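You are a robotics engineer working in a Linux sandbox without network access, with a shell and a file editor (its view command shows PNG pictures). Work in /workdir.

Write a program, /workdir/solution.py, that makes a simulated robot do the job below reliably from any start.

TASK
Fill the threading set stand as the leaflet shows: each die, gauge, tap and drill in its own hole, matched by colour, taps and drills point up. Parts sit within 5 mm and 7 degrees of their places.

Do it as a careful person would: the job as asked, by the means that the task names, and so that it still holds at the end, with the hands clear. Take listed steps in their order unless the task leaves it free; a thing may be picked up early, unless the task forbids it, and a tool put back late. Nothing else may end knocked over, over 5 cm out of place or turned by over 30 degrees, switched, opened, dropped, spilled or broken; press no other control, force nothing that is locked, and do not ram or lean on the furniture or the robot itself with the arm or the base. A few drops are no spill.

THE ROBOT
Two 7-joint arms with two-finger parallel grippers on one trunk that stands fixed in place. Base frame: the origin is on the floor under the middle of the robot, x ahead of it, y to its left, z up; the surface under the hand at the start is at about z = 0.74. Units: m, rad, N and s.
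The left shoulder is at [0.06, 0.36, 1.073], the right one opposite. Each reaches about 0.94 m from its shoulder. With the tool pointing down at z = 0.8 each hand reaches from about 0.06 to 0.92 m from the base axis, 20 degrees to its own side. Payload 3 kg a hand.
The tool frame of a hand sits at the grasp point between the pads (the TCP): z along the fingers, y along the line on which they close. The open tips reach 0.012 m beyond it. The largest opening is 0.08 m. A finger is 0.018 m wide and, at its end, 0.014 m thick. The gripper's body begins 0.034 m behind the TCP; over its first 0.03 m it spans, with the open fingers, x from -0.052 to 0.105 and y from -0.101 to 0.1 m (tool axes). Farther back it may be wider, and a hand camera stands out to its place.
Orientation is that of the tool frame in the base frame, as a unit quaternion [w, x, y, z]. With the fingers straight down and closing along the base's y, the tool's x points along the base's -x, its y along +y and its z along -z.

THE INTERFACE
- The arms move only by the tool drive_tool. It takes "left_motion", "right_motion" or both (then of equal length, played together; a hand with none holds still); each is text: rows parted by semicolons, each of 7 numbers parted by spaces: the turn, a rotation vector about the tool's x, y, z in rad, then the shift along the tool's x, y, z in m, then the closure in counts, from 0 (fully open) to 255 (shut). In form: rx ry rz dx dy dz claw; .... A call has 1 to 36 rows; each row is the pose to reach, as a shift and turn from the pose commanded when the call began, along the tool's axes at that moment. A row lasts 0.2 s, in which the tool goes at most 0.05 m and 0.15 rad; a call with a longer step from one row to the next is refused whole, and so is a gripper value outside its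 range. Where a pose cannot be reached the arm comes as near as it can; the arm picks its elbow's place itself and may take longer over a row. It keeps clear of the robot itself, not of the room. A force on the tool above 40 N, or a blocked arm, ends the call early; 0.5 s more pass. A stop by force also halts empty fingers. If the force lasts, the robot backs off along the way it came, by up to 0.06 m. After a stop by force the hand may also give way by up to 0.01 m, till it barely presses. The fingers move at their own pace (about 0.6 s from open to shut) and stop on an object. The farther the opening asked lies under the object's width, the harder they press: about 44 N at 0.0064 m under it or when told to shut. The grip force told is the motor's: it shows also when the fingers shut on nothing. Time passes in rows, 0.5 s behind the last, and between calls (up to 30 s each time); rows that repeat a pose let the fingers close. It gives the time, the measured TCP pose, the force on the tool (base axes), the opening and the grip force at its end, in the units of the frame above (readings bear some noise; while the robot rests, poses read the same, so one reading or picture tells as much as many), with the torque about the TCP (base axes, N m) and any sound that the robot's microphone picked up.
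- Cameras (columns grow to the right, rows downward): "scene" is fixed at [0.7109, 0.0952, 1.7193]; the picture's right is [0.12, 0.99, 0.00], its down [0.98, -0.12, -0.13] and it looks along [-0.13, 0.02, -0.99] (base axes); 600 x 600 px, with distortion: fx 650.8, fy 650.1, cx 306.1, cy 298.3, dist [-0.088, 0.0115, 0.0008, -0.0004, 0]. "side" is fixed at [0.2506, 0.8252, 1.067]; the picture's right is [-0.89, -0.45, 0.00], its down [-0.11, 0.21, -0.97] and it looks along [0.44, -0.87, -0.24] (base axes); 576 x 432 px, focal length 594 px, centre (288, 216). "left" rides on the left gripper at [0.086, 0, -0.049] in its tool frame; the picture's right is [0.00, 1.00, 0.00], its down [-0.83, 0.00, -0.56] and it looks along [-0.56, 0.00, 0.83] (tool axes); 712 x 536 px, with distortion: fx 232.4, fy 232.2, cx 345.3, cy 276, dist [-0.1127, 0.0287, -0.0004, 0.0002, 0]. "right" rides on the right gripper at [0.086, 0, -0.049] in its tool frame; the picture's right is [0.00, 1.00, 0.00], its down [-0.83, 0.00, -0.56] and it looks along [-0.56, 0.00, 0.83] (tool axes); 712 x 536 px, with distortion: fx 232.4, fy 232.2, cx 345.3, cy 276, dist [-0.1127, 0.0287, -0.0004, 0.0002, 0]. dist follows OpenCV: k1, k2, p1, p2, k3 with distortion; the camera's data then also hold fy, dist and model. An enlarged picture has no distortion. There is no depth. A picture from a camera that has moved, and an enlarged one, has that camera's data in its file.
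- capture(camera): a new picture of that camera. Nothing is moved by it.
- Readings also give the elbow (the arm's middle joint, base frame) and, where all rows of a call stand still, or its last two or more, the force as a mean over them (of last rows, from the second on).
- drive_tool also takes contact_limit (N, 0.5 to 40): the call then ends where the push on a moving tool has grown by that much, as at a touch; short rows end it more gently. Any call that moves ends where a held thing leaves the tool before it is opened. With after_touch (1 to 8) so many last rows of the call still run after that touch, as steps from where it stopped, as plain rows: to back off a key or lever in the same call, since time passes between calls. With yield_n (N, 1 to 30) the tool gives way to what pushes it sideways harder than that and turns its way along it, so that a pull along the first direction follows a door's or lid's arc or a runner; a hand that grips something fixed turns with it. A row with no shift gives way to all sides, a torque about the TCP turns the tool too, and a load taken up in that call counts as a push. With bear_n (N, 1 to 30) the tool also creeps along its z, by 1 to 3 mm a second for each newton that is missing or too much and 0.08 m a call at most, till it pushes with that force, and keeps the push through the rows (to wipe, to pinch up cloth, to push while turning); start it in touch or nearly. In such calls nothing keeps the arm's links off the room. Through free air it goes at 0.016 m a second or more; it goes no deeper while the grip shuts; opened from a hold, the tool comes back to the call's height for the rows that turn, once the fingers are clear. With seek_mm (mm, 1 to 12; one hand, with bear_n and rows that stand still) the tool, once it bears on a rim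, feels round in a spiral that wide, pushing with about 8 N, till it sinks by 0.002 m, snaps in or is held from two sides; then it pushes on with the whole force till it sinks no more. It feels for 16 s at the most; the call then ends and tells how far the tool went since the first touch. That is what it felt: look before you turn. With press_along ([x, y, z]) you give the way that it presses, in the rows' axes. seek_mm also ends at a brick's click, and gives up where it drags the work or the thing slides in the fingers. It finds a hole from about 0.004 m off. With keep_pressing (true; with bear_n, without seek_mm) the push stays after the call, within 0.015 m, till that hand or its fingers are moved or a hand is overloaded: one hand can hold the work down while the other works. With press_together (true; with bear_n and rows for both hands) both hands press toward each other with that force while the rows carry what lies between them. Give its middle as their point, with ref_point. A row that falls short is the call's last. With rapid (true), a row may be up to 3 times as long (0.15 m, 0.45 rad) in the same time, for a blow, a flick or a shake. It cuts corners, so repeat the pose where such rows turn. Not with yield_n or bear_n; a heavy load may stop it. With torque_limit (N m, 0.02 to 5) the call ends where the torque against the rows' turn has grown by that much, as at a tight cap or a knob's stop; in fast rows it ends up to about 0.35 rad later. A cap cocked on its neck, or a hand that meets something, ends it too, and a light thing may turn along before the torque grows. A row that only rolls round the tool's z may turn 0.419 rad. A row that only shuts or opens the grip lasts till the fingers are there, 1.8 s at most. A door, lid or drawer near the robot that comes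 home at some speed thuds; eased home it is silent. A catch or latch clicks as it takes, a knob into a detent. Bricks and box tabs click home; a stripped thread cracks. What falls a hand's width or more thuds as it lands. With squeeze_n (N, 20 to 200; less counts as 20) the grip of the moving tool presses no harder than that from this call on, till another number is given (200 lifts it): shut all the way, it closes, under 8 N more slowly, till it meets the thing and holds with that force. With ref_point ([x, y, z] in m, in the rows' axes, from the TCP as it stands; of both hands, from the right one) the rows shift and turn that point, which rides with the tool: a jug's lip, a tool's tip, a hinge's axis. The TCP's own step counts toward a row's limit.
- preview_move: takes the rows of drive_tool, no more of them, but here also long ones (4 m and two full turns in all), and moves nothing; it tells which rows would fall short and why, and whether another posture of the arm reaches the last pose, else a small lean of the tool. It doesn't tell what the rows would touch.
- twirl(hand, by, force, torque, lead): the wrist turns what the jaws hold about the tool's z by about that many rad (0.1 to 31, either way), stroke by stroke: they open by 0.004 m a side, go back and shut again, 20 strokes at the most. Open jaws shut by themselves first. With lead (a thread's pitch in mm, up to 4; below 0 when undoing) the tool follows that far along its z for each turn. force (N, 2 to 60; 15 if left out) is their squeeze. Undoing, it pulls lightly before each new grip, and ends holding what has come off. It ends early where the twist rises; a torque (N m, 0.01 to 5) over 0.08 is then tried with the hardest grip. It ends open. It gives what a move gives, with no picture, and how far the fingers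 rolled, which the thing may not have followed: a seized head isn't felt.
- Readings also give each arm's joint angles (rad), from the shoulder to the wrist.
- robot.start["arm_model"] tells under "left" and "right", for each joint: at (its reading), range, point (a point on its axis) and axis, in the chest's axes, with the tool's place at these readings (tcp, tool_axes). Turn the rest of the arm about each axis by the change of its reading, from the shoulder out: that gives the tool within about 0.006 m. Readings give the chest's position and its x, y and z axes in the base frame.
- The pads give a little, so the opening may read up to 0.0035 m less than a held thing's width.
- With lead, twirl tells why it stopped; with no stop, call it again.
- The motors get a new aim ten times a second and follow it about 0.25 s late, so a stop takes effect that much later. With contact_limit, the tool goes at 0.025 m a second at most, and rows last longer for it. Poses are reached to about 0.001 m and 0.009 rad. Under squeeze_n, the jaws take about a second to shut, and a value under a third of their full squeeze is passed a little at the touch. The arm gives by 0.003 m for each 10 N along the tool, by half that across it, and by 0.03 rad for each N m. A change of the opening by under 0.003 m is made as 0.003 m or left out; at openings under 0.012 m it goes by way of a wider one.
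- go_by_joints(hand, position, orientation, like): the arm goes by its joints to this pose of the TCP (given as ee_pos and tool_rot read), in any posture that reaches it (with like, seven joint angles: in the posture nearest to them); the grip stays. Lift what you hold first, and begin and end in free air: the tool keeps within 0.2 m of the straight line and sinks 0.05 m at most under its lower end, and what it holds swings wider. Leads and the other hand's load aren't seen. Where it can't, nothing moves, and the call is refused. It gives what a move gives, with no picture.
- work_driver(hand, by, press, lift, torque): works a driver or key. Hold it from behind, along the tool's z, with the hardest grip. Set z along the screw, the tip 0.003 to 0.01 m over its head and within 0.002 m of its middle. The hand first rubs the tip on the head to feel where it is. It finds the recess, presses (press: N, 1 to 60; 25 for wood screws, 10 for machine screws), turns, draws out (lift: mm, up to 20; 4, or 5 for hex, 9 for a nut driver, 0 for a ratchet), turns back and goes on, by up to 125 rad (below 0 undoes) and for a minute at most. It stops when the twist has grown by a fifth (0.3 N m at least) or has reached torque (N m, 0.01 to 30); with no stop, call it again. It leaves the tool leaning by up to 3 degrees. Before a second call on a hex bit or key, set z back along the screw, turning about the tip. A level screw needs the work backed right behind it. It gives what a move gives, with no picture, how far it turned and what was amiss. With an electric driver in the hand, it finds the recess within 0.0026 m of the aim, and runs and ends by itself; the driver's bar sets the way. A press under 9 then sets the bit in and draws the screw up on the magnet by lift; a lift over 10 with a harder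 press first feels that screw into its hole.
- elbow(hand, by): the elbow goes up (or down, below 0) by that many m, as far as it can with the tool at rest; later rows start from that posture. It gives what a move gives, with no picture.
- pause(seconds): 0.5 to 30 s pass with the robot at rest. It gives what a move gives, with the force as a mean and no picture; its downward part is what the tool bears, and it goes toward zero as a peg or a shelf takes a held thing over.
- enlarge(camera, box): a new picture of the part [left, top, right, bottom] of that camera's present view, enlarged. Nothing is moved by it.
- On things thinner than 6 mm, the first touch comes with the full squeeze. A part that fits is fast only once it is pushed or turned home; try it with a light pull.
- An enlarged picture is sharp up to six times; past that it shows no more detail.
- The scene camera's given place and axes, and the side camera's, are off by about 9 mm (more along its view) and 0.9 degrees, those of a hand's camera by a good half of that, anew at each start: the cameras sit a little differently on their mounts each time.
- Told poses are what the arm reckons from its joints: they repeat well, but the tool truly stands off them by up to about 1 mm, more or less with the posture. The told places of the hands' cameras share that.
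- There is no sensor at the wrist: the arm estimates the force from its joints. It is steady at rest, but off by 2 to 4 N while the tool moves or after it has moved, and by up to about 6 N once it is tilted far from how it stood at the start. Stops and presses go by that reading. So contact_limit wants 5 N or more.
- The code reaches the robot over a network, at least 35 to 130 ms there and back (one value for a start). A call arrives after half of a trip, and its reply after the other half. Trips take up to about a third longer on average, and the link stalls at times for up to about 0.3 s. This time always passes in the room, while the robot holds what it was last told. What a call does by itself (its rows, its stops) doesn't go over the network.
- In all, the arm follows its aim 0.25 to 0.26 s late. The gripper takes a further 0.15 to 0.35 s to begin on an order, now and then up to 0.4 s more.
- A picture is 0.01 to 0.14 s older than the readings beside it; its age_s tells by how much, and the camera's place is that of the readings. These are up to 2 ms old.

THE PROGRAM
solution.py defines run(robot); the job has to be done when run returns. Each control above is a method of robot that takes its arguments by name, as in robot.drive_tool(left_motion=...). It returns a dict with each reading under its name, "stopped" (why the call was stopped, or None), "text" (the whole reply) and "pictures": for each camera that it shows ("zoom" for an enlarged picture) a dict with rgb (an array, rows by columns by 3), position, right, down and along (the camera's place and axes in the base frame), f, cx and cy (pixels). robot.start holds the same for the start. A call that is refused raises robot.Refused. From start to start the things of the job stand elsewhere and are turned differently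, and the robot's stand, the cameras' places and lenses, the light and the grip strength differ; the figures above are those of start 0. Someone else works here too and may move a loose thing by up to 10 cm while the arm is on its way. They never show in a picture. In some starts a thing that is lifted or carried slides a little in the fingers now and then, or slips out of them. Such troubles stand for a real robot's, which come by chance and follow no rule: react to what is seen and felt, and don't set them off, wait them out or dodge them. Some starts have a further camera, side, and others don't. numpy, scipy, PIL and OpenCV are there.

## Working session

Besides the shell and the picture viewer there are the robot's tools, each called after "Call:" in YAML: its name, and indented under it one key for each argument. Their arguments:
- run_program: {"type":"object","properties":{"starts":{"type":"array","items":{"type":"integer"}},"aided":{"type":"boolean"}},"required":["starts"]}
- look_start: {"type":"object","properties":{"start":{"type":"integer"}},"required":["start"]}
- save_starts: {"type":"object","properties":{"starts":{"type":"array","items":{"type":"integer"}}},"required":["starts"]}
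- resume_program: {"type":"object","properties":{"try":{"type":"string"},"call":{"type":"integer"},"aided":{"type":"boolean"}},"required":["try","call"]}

Start 0 reads:
time_s: 0.0
left_ee_pos: [0.508, 0.2657, 1.0356]
left_tool_rot: [0.0, 0.0, 1.0, 0.0]
left_wrist_force: [0.0, 0.0, 0.0]
left_wrist_torque: [0.0, 0.0, 0.0]
left_opening: 0.08
left_gripper_force: 0.1
left_joint angles: [0.117, -0.225, 0.089, 2.419, 0.024, 0.948, 0.188]
left_elbow: [0.0678, 0.3519, 1.3991]
right_ee_pos: [0.6632, -0.1946, 1.0145]
right_tool_rot: [0.0, -0.003, 1.0, 0.0]
right_wrist_force: [0.0, 0.0, 0.0]
right_wrist_torque: [0.0, 0.0, 0.0]
right_opening: 0.08
right_gripper_force: 0.0
right_joint angles: [0.194, 0.283, 0.079, 1.843, -0.026, 1.018, 0.279]
right_elbow: [0.223, -0.3211, 1.3529]
chest position: [-0.0001, -0.0002, 1.0732]
chest axes: [[1.0, 0.0004, 0.0], [-0.0004, 1.0, 0.0], [0.0, 0.0, 1.0]]
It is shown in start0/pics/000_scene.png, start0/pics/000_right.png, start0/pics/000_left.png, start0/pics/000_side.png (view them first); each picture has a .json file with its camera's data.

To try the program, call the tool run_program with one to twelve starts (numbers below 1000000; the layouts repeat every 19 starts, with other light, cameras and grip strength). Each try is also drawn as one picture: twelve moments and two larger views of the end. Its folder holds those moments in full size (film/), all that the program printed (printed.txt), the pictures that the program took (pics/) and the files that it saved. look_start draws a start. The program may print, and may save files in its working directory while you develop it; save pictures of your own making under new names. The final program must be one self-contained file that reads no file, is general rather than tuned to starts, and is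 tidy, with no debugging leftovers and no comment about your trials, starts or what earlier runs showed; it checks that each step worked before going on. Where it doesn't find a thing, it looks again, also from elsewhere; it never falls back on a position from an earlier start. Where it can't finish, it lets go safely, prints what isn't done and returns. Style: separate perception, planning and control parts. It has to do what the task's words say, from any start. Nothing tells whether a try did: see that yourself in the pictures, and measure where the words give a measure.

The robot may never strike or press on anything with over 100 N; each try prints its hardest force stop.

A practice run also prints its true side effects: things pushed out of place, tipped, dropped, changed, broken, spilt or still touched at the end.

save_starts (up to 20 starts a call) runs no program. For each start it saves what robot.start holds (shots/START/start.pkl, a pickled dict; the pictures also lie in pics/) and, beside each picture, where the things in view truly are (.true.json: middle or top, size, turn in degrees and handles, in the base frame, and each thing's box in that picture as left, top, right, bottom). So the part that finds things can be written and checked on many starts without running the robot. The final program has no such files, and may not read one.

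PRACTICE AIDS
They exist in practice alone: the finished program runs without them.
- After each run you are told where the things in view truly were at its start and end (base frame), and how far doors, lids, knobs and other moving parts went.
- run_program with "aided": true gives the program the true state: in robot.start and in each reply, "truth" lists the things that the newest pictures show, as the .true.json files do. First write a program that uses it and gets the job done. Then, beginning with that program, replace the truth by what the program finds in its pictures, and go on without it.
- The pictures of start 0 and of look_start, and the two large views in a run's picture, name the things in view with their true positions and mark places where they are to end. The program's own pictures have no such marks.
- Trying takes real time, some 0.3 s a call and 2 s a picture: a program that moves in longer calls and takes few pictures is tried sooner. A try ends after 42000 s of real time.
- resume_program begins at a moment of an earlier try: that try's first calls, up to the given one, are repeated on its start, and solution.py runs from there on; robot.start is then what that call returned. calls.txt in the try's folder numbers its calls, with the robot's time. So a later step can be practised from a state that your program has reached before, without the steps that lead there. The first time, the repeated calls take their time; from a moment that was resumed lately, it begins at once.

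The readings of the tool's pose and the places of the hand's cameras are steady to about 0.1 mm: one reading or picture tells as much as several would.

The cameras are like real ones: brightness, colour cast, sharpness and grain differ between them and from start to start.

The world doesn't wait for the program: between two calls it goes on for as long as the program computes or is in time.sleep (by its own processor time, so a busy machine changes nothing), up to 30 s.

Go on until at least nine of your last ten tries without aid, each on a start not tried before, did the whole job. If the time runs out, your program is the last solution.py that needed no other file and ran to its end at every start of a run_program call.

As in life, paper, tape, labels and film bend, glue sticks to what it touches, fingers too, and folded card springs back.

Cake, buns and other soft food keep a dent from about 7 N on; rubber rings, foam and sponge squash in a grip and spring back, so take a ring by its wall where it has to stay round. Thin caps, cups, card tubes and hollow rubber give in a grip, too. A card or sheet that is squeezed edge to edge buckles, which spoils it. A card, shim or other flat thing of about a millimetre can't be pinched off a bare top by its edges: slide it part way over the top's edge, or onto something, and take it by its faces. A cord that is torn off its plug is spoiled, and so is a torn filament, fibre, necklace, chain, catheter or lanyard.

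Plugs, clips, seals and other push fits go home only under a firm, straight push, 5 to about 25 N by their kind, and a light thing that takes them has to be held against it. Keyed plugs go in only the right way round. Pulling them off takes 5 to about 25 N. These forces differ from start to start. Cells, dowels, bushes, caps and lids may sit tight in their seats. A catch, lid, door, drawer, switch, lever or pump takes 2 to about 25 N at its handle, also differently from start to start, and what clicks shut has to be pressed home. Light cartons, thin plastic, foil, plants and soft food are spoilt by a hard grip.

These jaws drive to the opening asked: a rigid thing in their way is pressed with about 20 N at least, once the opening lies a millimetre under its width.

```bash
cd /workdir; ls -laR . | head -50; for f in start0/pics/*.json; do echo $f; cat $f; echo; done; nproc; free -g; python3 -c "import cv2, scipy, numpy; print(cv2.__version__, scipy.__version__, numpy.__version__)"; pip list 2>/dev/null
```

```text
.:
total 16
drwxr-xr-x  4 agent agent 4096 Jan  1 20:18 .
drwxr-xr-x 22 root  root  4096 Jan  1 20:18 ..
drwxr-xr-x  2 agent agent 4096 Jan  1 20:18 pics
drwxr-xr-x  3 agent agent 4096 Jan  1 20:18 start0

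./pics:
total 8
drwxr-xr-x 2 agent agent 4096 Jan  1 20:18 .
drwxr-xr-x 4 agent agent 4096 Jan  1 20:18 ..

./start0:
total 12
drwxr-xr-x 3 agent agent 4096 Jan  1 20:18 .
drwxr-xr-x 4 agent agent 4096 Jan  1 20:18 ..
drwxr-xr-x 2 agent agent 4096 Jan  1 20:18 pics

./start0/pics:
total 2116
drwxr-xr-x 2 agent agent   4096 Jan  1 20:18 .
drwxr-xr-x 3 agent agent   4096 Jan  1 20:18 ..
-rw-r--r-- 1 agent agent    273 Jan  1  1970 000_left.json
-rw-r--r-- 1 agent agent 577487 Jan  1  1970 000_left.png
-rw-r--r-- 1 agent agent    275 Jan  1  1970 000_right.json
-rw-r--r-- 1 agent agent 639500 Jan  1  1970 000_right.png
-rw-r--r-- 1 agent agent    274 Jan  1  1970 000_scene.json
-rw-r--r-- 1 agent agent 523616 Jan  1  1970 000_scene.png
-rw-r--r-- 1 agent agent    197 Jan  1  1970 000_side.json
-rw-r--r-- 1 agent agent 395177 Jan  1  1970 000_side.png
start0/pics/000_left.json
{"position": [0.4229, 0.2651, 1.0848], "right": [0.0001, 1.0, -0.0007], "down": [0.826, 0.0002, 0.5636], "along": [0.5636, -0.0006, -0.826], "f": 232.4, "cx": 345.3, "cy": 276.0, "fy": 232.2, "dist": [-0.1127, 0.0287, -0.0004, 0.0002, 0], "model": "radial", "age_s": 0.038}
start0/pics/000_right.json
{"position": [0.5775, -0.195, 1.0653], "right": [-0.0051, 1.0, -0.0009], "down": [0.8261, 0.0047, 0.5636], "along": [0.5636, 0.0021, -0.8261], "f": 232.4, "cx": 345.3, "cy": 276.0, "fy": 232.2, "dist": [-0.1127, 0.0287, -0.0004, 0.0002, 0], "model": "radial", "age_s": 0.017}
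start0/pics/000_scene.json
{"position": [0.7109, 0.0952, 1.7193], "right": [0.1197, 0.9928, 0.0], "down": [0.9848, -0.1188, -0.1264], "along": [-0.1255, 0.0151, -0.992], "f": 650.8, "cx": 306.1, "cy": 298.3, "fy": 650.1, "dist": [-0.088, 0.0115, 0.0008, -0.0004, 0], "model": "radial", "age_s": 0.063}
start0/pics/000_side.json
{"position": [0.2506, 0.8252, 1.067], "right": [-0.8918, -0.4524, 0.0], "down": [-0.1077, 0.2123, -0.9713], "along": [0.4394, -0.8662, -0.238], "f": 593.5, "cx": 288.0, "cy": 216.0, "age_s": 0.042}
2
               total        used        free      shared  buff/cache   available
Mem:               3           0           3           0           0           3
Swap:              0           0           0
4.12.0 1.16.1 2.3.5
```

View /workdir/start0/pics/000_scene.png

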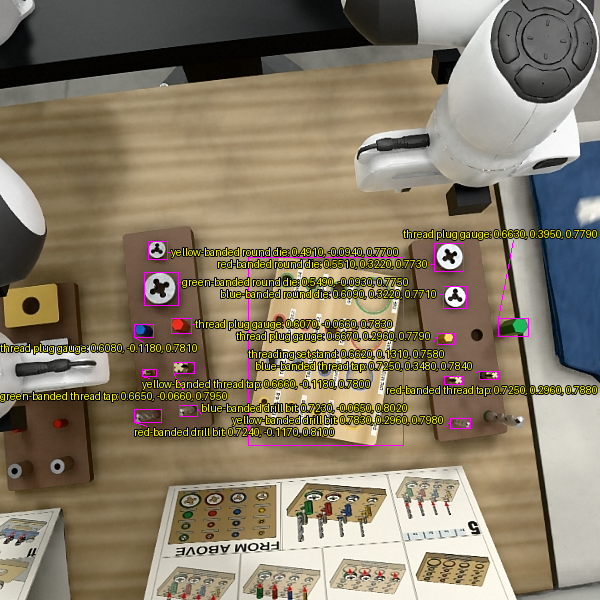

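View /workdir/start0/pics/000_right.png

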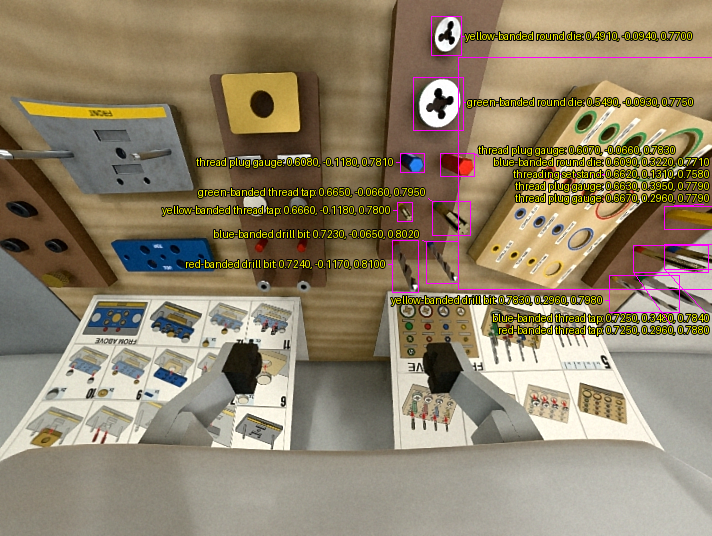

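View /workdir/start0/pics/000_left.png

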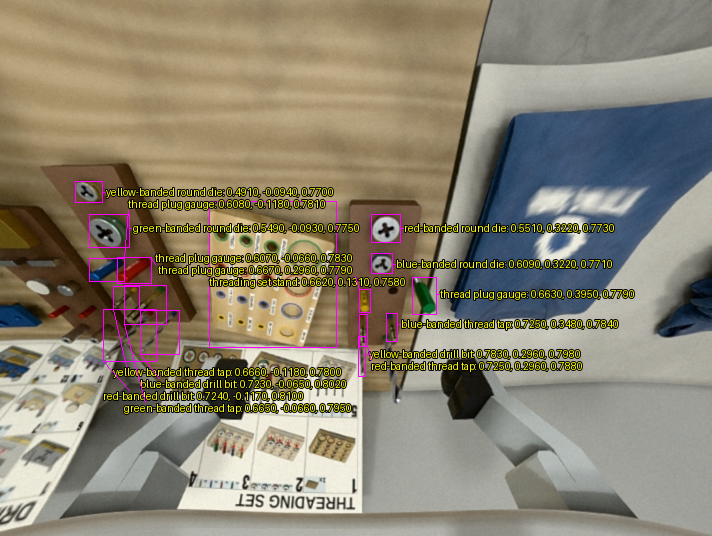

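View /workdir/start0/pics/000_side.png

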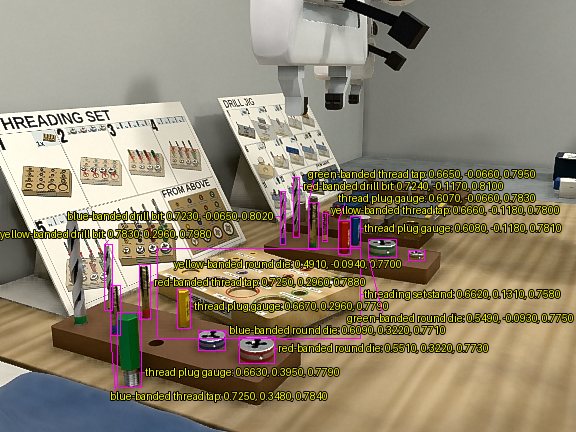

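Call:
save_starts:
  starts: [0,1,2,3,4,5,6,7,8,9,10,11,12,13,14,15,16,17,18]

```text
shots/0: start.pkl, pics/000_scene.true.json, pics/000_right.true.json, pics/000_left.true.json, pics/000_side.true.json
shots/1: start.pkl, pics/000_scene.true.json, pics/000_right.true.json, pics/000_left.true.json, pics/000_side.true.json
shots/2: start.pkl, pics/000_scene.true.json, pics/000_right.true.json, pics/000_left.true.json, pics/000_side.true.json
shots/3: start.pkl, pics/000_scene.true.json, pics/000_right.true.json, pics/000_left.true.json, pics/000_side.true.json
shots/4: start.pkl, pics/000_scene.true.json, pics/000_right.true.json, pics/000_left.true.json, pics/000_side.true.json
shots/5: start.pkl, pics/000_scene.true.json, pics/000_right.true.json, pics/000_left.true.json, pics/000_side.true.json
shots/6: start.pkl, pics/000_scene.true.json, pics/000_right.true.json, pics/000_left.true.json, pics/000_side.true.json
shots/7: start.pkl, pics/000_scene.true.json, pics/000_right.true.json, pics/000_left.true.json, pics/000_side.true.json
shots/8: start.pkl, pics/000_scene.true.json, pics/000_right.true.json, pics/000_left.true.json, pics/000_side.true.json
shots/9: start.pkl, pics/000_scene.true.json, pics/000_right.true.json, pics/000_left.true.json, pics/000_side.true.json
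shots/10: start.pkl, pics/000_scene.true.json, pics/000_right.true.json, pics/000_left.true.json, pics/000_side.true.json
shots/11: start.pkl, pics/000_scene.true.json, pics/000_right.true.json, pics/000_left.true.json, pics/000_side.true.json
shots/12: start.pkl, pics/000_scene.true.json, pics/000_right.true.json, pics/000_left.true.json, pics/000_side.true.json
shots/13: start.pkl, pics/000_scene.true.json, pics/000_right.true.json, pics/000_left.true.json, pics/000_side.true.json
shots/14: start.pkl, pics/000_scene.true.json, pics/000_right.true.json, pics/000_left.true.json, pics/000_side.true.json
shots/15: start.pkl, pics/000_scene.true.json, pics/000_right.true.json, pics/000_left.true.json, pics/000_side.true.json
shots/16: start.pkl, pics/000_scene.true.json, pics/000_right.true.json, pics/000_left.true.json, pics/000_side.true.json
shots/17: start.pkl, pics/000_scene.true.json, pics/000_right.true.json, pics/000_left.true.json, pics/000_side.true.json
shots/18: start.pkl, pics/000_scene.true.json, pics/000_right.true.json, pics/000_left.true.json, pics/000_side.true.json
```

```bash
cd /workdir; ls shots/0/pics; cat shots/0/pics/000_scene.true.json; echo; python3 -c "
import pickle
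s=pickle.load(open('shots/0/start.pkl','rb'))
for k,v in s.items():
    if k=='pictures':
        for c,p in v.items():
            print(c,{kk:(vv if kk!='rgb' else vv.shape) for kk,vv in p.items()})
    else: print(k,repr(v))
"
```

```text
000_left.json
000_left.png
000_left.true.json
000_right.json
000_right.png
000_right.true.json
000_scene.json
000_scene.png
000_scene.true.json
000_side.json
000_side.png
000_side.true.json
{"time_s": 0.0, "things": [{"name": "threading set stand", "centre": [0.662, 0.131, 0.758], "size": [0.24, 0.18, 0.036], "yaw": 163.0, "tilt": 0, "foot_top_z": [0.74, 0.776], "box": [248, 257, 403, 445]}, {"name": "yellow-banded round die", "centre": [0.491, -0.094, 0.77], "size": [0.025, 0.025, 0.009], "yaw": -89.0, "tilt": 0, "foot_top_z": [0.766, 0.775], "box": [148, 241, 167, 259]}, {"name": "thread plug gauge", "centre": [0.667, 0.296, 0.779], "size": [0.014, 0.012, 0.066], "yaw": -90.0, "tilt": 0, "foot_top_z": [0.746, 0.812], "box": [437, 333, 454, 344]}, {"name": "yellow-banded thread tap", "centre": [0.666, -0.118, 0.78], "size": [0.008, 0.008, 0.072], "yaw": -89.0, "tilt": 0, "foot_top_z": [0.744, 0.816], "box": [142, 369, 156, 376]}, {"name": "yellow-banded drill bit", "centre": [0.783, 0.296, 0.798], "size": [0.007, 0.007, 0.109], "yaw": -90.0, "tilt": 0, "foot_top_z": [0.744, 0.853], "box": [450, 418, 470, 428]}, {"name": "blue-banded round die", "centre": [0.609, 0.322, 0.771], "size": [0.03, 0.03, 0.011], "yaw": -90.0, "tilt": 0, "foot_top_z": [0.766, 0.777], "box": [443, 286, 466, 308]}, {"name": "thread plug gauge", "centre": [0.608, -0.118, 0.781], "size": [0.016, 0.014, 0.07], "yaw": -89.0, "tilt": 0, "foot_top_z": [0.746, 0.816], "box": [134, 324, 153, 337]}, {"name": "blue-banded thread tap", "centre": [0.725, 0.348, 0.784],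 "size": [0.01, 0.01, 0.08], "yaw": -90.0, "tilt": 0, "foot_top_z": [0.744, 0.824], "box": [479, 371, 498, 379]}, {"name": "blue-banded drill bit", "centre": [0.723, -0.065, 0.802], "size": [0.008, 0.008, 0.117], "yaw": -89.0, "tilt": 0, "foot_top_z": [0.744, 0.861], "box": [179, 405, 197, 416]}, {"name": "red-banded round die", "centre": [0.551, 0.322, 0.773], "size": [0.038, 0.037, 0.014], "yaw": -90.0, "tilt": 0, "foot_top_z": [0.766, 0.78], "box": [434, 243, 463, 271]}, {"name": "thread plug gauge", "centre": [0.607, -0.066, 0.783], "size": [0.018, 0.016, 0.074], "yaw": -89.0, "tilt": 0, "foot_top_z": [0.746, 0.82], "box": [171, 318, 191, 333]}, {"name": "red-banded thread tap", "centre": [0.725, 0.296, 0.788], "size": [0.012, 0.012, 0.089], "yaw": -90.0, "tilt": 0, "foot_top_z": [0.744, 0.833], "box": [444, 376, 462, 384]}, {"name": "red-banded drill bit", "centre": [0.724, -0.117, 0.81], "size": [0.01, 0.01, 0.133], "yaw": -89.0, "tilt": 0, "foot_top_z": [0.744, 0.877], "box": [134, 409, 161, 422]}, {"name": "green-banded round die", "centre": [0.549, -0.093, 0.775], "size": [0.045, 0.044, 0.018], "yaw": -89.0, "tilt": 0, "foot_top_z": [0.766, 0.784], "box": [144, 272, 178, 305]}, {"name": "thread plug gauge", "centre": [0.663, 0.395, 0.779], "size": [0.023, 0.02, 0.078], "yaw": 135.0, "tilt": 0, "foot_top_z": [0.74, 0.818], "box": [498, 318, 528, 336]}, {"name": "green-banded thread tap", "centre": [0.665, -0.066, 0.795], "size": [0.015, 0.015, 0.102], "yaw": -89.0, "tilt": 0, "foot_top_z": [0.744, 0.846], "box": [173, 362, 194, 373]}]}
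stopped None
text 'time_s: 0.0\nleft_ee_pos: [0.508, 0.2657, 1.0356]\nleft_tool_rot: [0.0, 0.0, 1.0, 0.0]\nleft_wrist_force: [0.0, 0.0, 0.0]\nleft_wrist_torque: [0.0, 0.0, 0.0]\nleft_opening: 0.08\nleft_gripper_force: 0.1\nleft_joint angles: [0.117, -0.225, 0.089, 2.419, 0.024, 0.948, 0.188]\nleft_elbow: [0.0678, 0.3519, 1.3991]\nright_ee_pos: [0.6632, -0.1946, 1.0145]\nright_tool_rot: [0.0, -0.003, 1.0, 0.0]\nright_wrist_force: [0.0, 0.0, 0.0]\nright_wrist_torque: [0.0, 0.0, 0.0]\nright_opening: 0.08\nright_gripper_force: 0.0\nright_joint angles: [0.194, 0.283, 0.079, 1.843, -0.026, 1.018, 0.279]\nright_elbow: [0.223, -0.3211, 1.3529]\nchest position: [-0.0001, -0.0002, 1.0732]\nchest axes: [[1.0, 0.0004, 0.0], [-0.0004, 1.0, 0.0], [0.0, 0.0, 1.0]]'
time_s 0.0
left_ee_pos [0.508, 0.2657, 1.0356]
left_tool_rot [0.0, 0.0, 1.0, 0.0]
left_wrist_force [0.0, 0.0, 0.0]
left_wrist_torque [0.0, 0.0, 0.0]
left_opening 0.08
left_gripper_force 0.1
left_joint angles [0.117, -0.225, 0.089, 2.419, 0.024, 0.948, 0.188]
left_elbow [0.0678, 0.3519, 1.3991]
right_ee_pos [0.6632, -0.1946, 1.0145]
right_tool_rot [0.0, -0.003, 1.0, 0.0]
right_wrist_force [0.0, 0.0, 0.0]
right_wrist_torque [0.0, 0.0, 0.0]
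right_opening 0.08
right_gripper_force 0.0
right_joint angles [0.194, 0.283, 0.079, 1.843, -0.026, 1.018, 0.279]
right_elbow [0.223, -0.3211, 1.3529]
chest position [-0.0001, -0.0002, 1.0732]
chest axes [[1.0, 0.0004, 0.0], [-0.0004, 1.0, 0.0], [0.0, 0.0, 1.0]]
scene {'position': array([0.7109, 0.0952, 1.7193]), 'right': array([0.1197, 0.9928, 0.    ]), 'down': array([ 0.9848, -0.1188, -0.1264]), 'along': array([-0.1255,  0.0151, -0.992 ]), 'f': 650.8, 'cx': 306.1, 'cy': 298.3, 'fy': 650.1, 'dist': array([-0.088 ,  0.0115,  0.0008, -0.0004,  0.    ]), 'model': 'radial', 'age_s': 0.063, 'rgb': (600, 600, 3)}
right {'position': array([ 0.5775, -0.195 ,  1.0653]), 'right': array([-5.1e-03,  1.0e+00, -9.0e-04]), 'down': array([0.8261, 0.0047, 0.5636]), 'along': array([ 0.5636,  0.0021, -0.8261]), 'f': 232.4, 'cx': 345.3, 'cy': 276.0, 'fy': 232.2, 'dist': array([-0.1127,  0.0287, -0.0004,  0.0002,  0.    ]), 'model': 'radial', 'age_s': 0.017, 'rgb': (536, 712, 3)}
left {'position': array([0.4229, 0.2651, 1.0848]), 'right': array([ 1.e-04,  1.e+00, -7.e-04]), 'down': array([8.260e-01, 2.000e-04, 5.636e-01]), 'along': array([ 5.636e-01, -6.000e-04, -8.260e-01]), 'f': 232.4, 'cx': 345.3, 'cy': 276.0, 'fy': 232.2, 'dist': array([-0.1127,  0.0287, -0.0004,  0.0002,  0.    ]), 'model': 'radial', 'age_s': 0.038, 'rgb': (536, 712, 3)}
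side {'position': array([0.2506, 0.8252, 1.067 ]), 'right': array([-0.8918, -0.4524,  0.    ]), 'down': array([-0.1077,  0.2123, -0.9713]), 'along': array([ 0.4394, -0.8662, -0.238 ]), 'f': 593.5, 'cx': 288.0, 'cy': 216.0, 'age_s': 0.042, 'rgb': (432, 576, 3)}
arm_model {'left': {'at': [0.11711, -0.22602, 0.08814, 2.41833, 0.02409, 0.94841, 0.18902], 'range': [[-2.86234, 2.86234], [-1.72788, 1.72788], [-2.86234, 2.86234], [0.10472, 3.03687], [-2.86234, 2.86234], [-0.57596, 3.12414], [-3.64774, 2.07694]], 'point': [[0.06, 0.36, 0.0], [0.06, 0.36, 0.0], [-0.0103, 0.3683, 0.308], [0.0684, 0.3517, 0.3264], [0.4217, 0.2821, 0.1696], [0.4217, 0.2821, 0.1696], [0.5081, 0.2656, 0.0626]], 'axis': [[0.0, 0.0, -1.0], [0.1169, 0.9932, 0.0], [0.2225, -0.0262, -0.9746], [0.2016, 0.9793, 0.0197], [-0.7981, 0.1526, 0.5829], [0.1879, 0.9822, 0.0002], [0.0, -0.0002, 1.0]], 'slides': [False, False, False, False, False, False, False], 'tcp': [0.5081, 0.2656, -0.0374], 'tool_axes': [[-1.0, 0.0001, 0.0], [0.0001, 1.0, 0.0002], [0.0, 0.0002, -1.0]]}, 'right': {'at': [0.19426, 0.28309, 0.07941, 1.8422, -0.02583, 1.01735, 0.2789], 'range': [[-2.86234, 2.86234], [-1.72788, 1.72788], [-2.86234, 2.86234], [0.10472, 3.03687], [-2.86234, 2.86234], [-0.57596, 3.12414], [-3.64774, 2.07694]], 'point': [[0.06, -0.36, 0.0], [0.06, -0.36, 0.0], [0.1466, -0.343, 0.3034], [0.2228, -0.3213, 0.2804], [0.5786, -0.2197, 0.1487], [0.5786, -0.2197, 0.1487], [0.6631, -0.195, 0.0417]], 'axis': [[0.0, 0.0, 1.0], [-0.193, 0.9812, 0.0], [0.2741, 0.0539, 0.9602], [-0.2671, 0.9634, 0.0221], [0.8165, 0.2384, -0.5257], [-0.2802, 0.96, 0.0002], [-0.0003, 0.0001, -1.0]], 'slides': [False, False, False, False, False, False, False], 'tcp': [0.663, -0.195, -0.0583], 'tool_axes': [[-1.0, -0.005, 0.0003], [-0.005, 1.0, 0.0001], [-0.0003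, 0.0001, -1.0]]}}
```

```bash
cd /workdir; mkdir -p v; python3 -c "
import pickle, numpy as np, cv2
ims=[]
for i in range(19):
    s=pickle.load(open(f'shots/{i}/start.pkl','rb'))
    im=s['pictures']['scene']['rgb'][:,:,::-1].copy()
    print(i, im.shape, list(s['pictures']), s['left_ee_pos'], s['right_ee_pos'], s['pictures']['scene']['position'], s['pictures']['scene']['f'])
    im=cv2.resize(im,(600,600))
    cv2.putText(im,str(i),(10,30),0,1,(0,0,255),2)
    ims.append(im)
while len(ims)%6: ims.append(np.zeros_like(ims[0]))
for k in range(len(ims)//6):
    a=ims[k*6:k*6+6]
    cv2.imwrite(f'v/scene{k}.png',np.vstack([np.hstack(a[:3]),np.hstack(a[3:])]))
"
```

```text
0 (600, 600, 3) ['scene', 'right', 'left', 'side'] [0.508, 0.2657, 1.0356] [0.6632, -0.1946, 1.0145] [0.7109 0.0952 1.7193] 650.8
1 (600, 600, 3) ['scene', 'right', 'left', 'side'] [0.6016, 0.1763, 1.0418] [0.4631, -0.3128, 1.0419] [ 0.3803 -0.217   1.7345] 491.9
2 (600, 600, 3) ['scene', 'right', 'left', 'side'] [0.6073, 0.1077, 1.0447] [0.5134, -0.2573, 0.9908] [0.6861 0.2282 2.0767] 735.3
3 (600, 600, 3) ['scene', 'right', 'left', 'side'] [0.5387, 0.2121, 1.0655] [0.6138, -0.1956, 1.0449] [0.3679 0.4718 2.0109] 735.3
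4 (600, 600, 3) ['scene', 'right', 'left', 'side'] [0.5159, 0.1022, 1.0023] [0.5769, -0.3915, 1.0288] [ 0.4823 -0.1557  1.8212] 583.8
5 (600, 600, 3) ['scene', 'right', 'left', 'side'] [0.6082, 0.1805, 1.0005] [0.5682, -0.3603, 1.018] [ 0.5628 -0.1003  1.7514] 606.5
6 (600, 600, 3) ['scene', 'right', 'left', 'side'] [0.5551, 0.2068, 1.0345] [0.4723, -0.2796, 1.0461] [ 0.4445 -0.2114  1.7025] 479.5
7 (600, 600, 3) ['scene', 'right', 'left', 'side'] [0.5507, 0.1871, 1.074] [0.4278, -0.3043, 1.0395] [ 0.3848 -0.267   1.6872] 518.8
8 (600, 600, 3) ['scene', 'right', 'left', 'side'] [0.4643, 0.2716, 1.089] [0.5918, -0.2385, 1.0569] [ 0.362  -0.1622  1.6789] 527.9
9 (600, 600, 3) ['scene', 'right', 'left', 'side'] [0.6436, 0.1495, 1.0862] [0.4356, -0.3613, 1.0439] [ 0.451  -0.3332  1.672 ] 503.6
10 (600, 600, 3) ['scene', 'right', 'left', 'side'] [0.5509, 0.2281, 1.0434] [0.5973, -0.2358, 1.0786] [0.5341 0.0025 1.7119] 577.9
11 (600, 600, 3) ['scene', 'right', 'left', 'side'] [0.4183, 0.5776, 1.0948] [0.4301, -0.3164, 1.0434] [ 0.4235 -0.0801  1.8623] 711.4
12 (600, 600, 3) ['scene', 'right', 'left', 'side'] [0.5817, 0.1834, 1.0896] [0.4506, -0.2723, 1.0002] [ 0.4621 -0.2424  1.6664] 490.7
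13 (600, 600, 3) ['scene', 'right', 'left', 'side'] [0.6133, 0.2907, 1.0004] [0.5108, -0.2216, 0.9985] [ 0.4028 -0.1582  1.7015] 568.9
14 (600, 600, 3) ['scene', 'right', 'left', 'side'] [0.5534, 0.1975, 1.0464] [0.5175, -0.155, 1.0937] [0.4757 0.2297 1.7301] 513.1
15 (600, 600, 3) ['scene', 'right', 'left', 'side'] [0.5924, 0.2334, 1.0613] [0.4857, -0.2319, 1.0143] [ 0.5238 -0.0364  1.7163] 536.0
16 (600, 600, 3) ['scene', 'right', 'left', 'side'] [0.5819, 0.2611, 1.0361] [0.491, -0.2983, 1.019] [ 0.4209 -0.0109  1.7443] 567.0
17 (600, 600, 3) ['scene', 'right', 'left', 'side'] [0.4996, 0.1824, 1.092] [0.4493, -0.736, 1.0061] [ 0.3287 -0.4402  1.8838] 665.4
18 (600, 600, 3) ['scene', 'right', 'left', 'side'] [0.6506, 0.1773, 1.0486] [0.5178, -0.2064, 1.0385] [ 0.5679 -0.12    1.7152] 514.4
```

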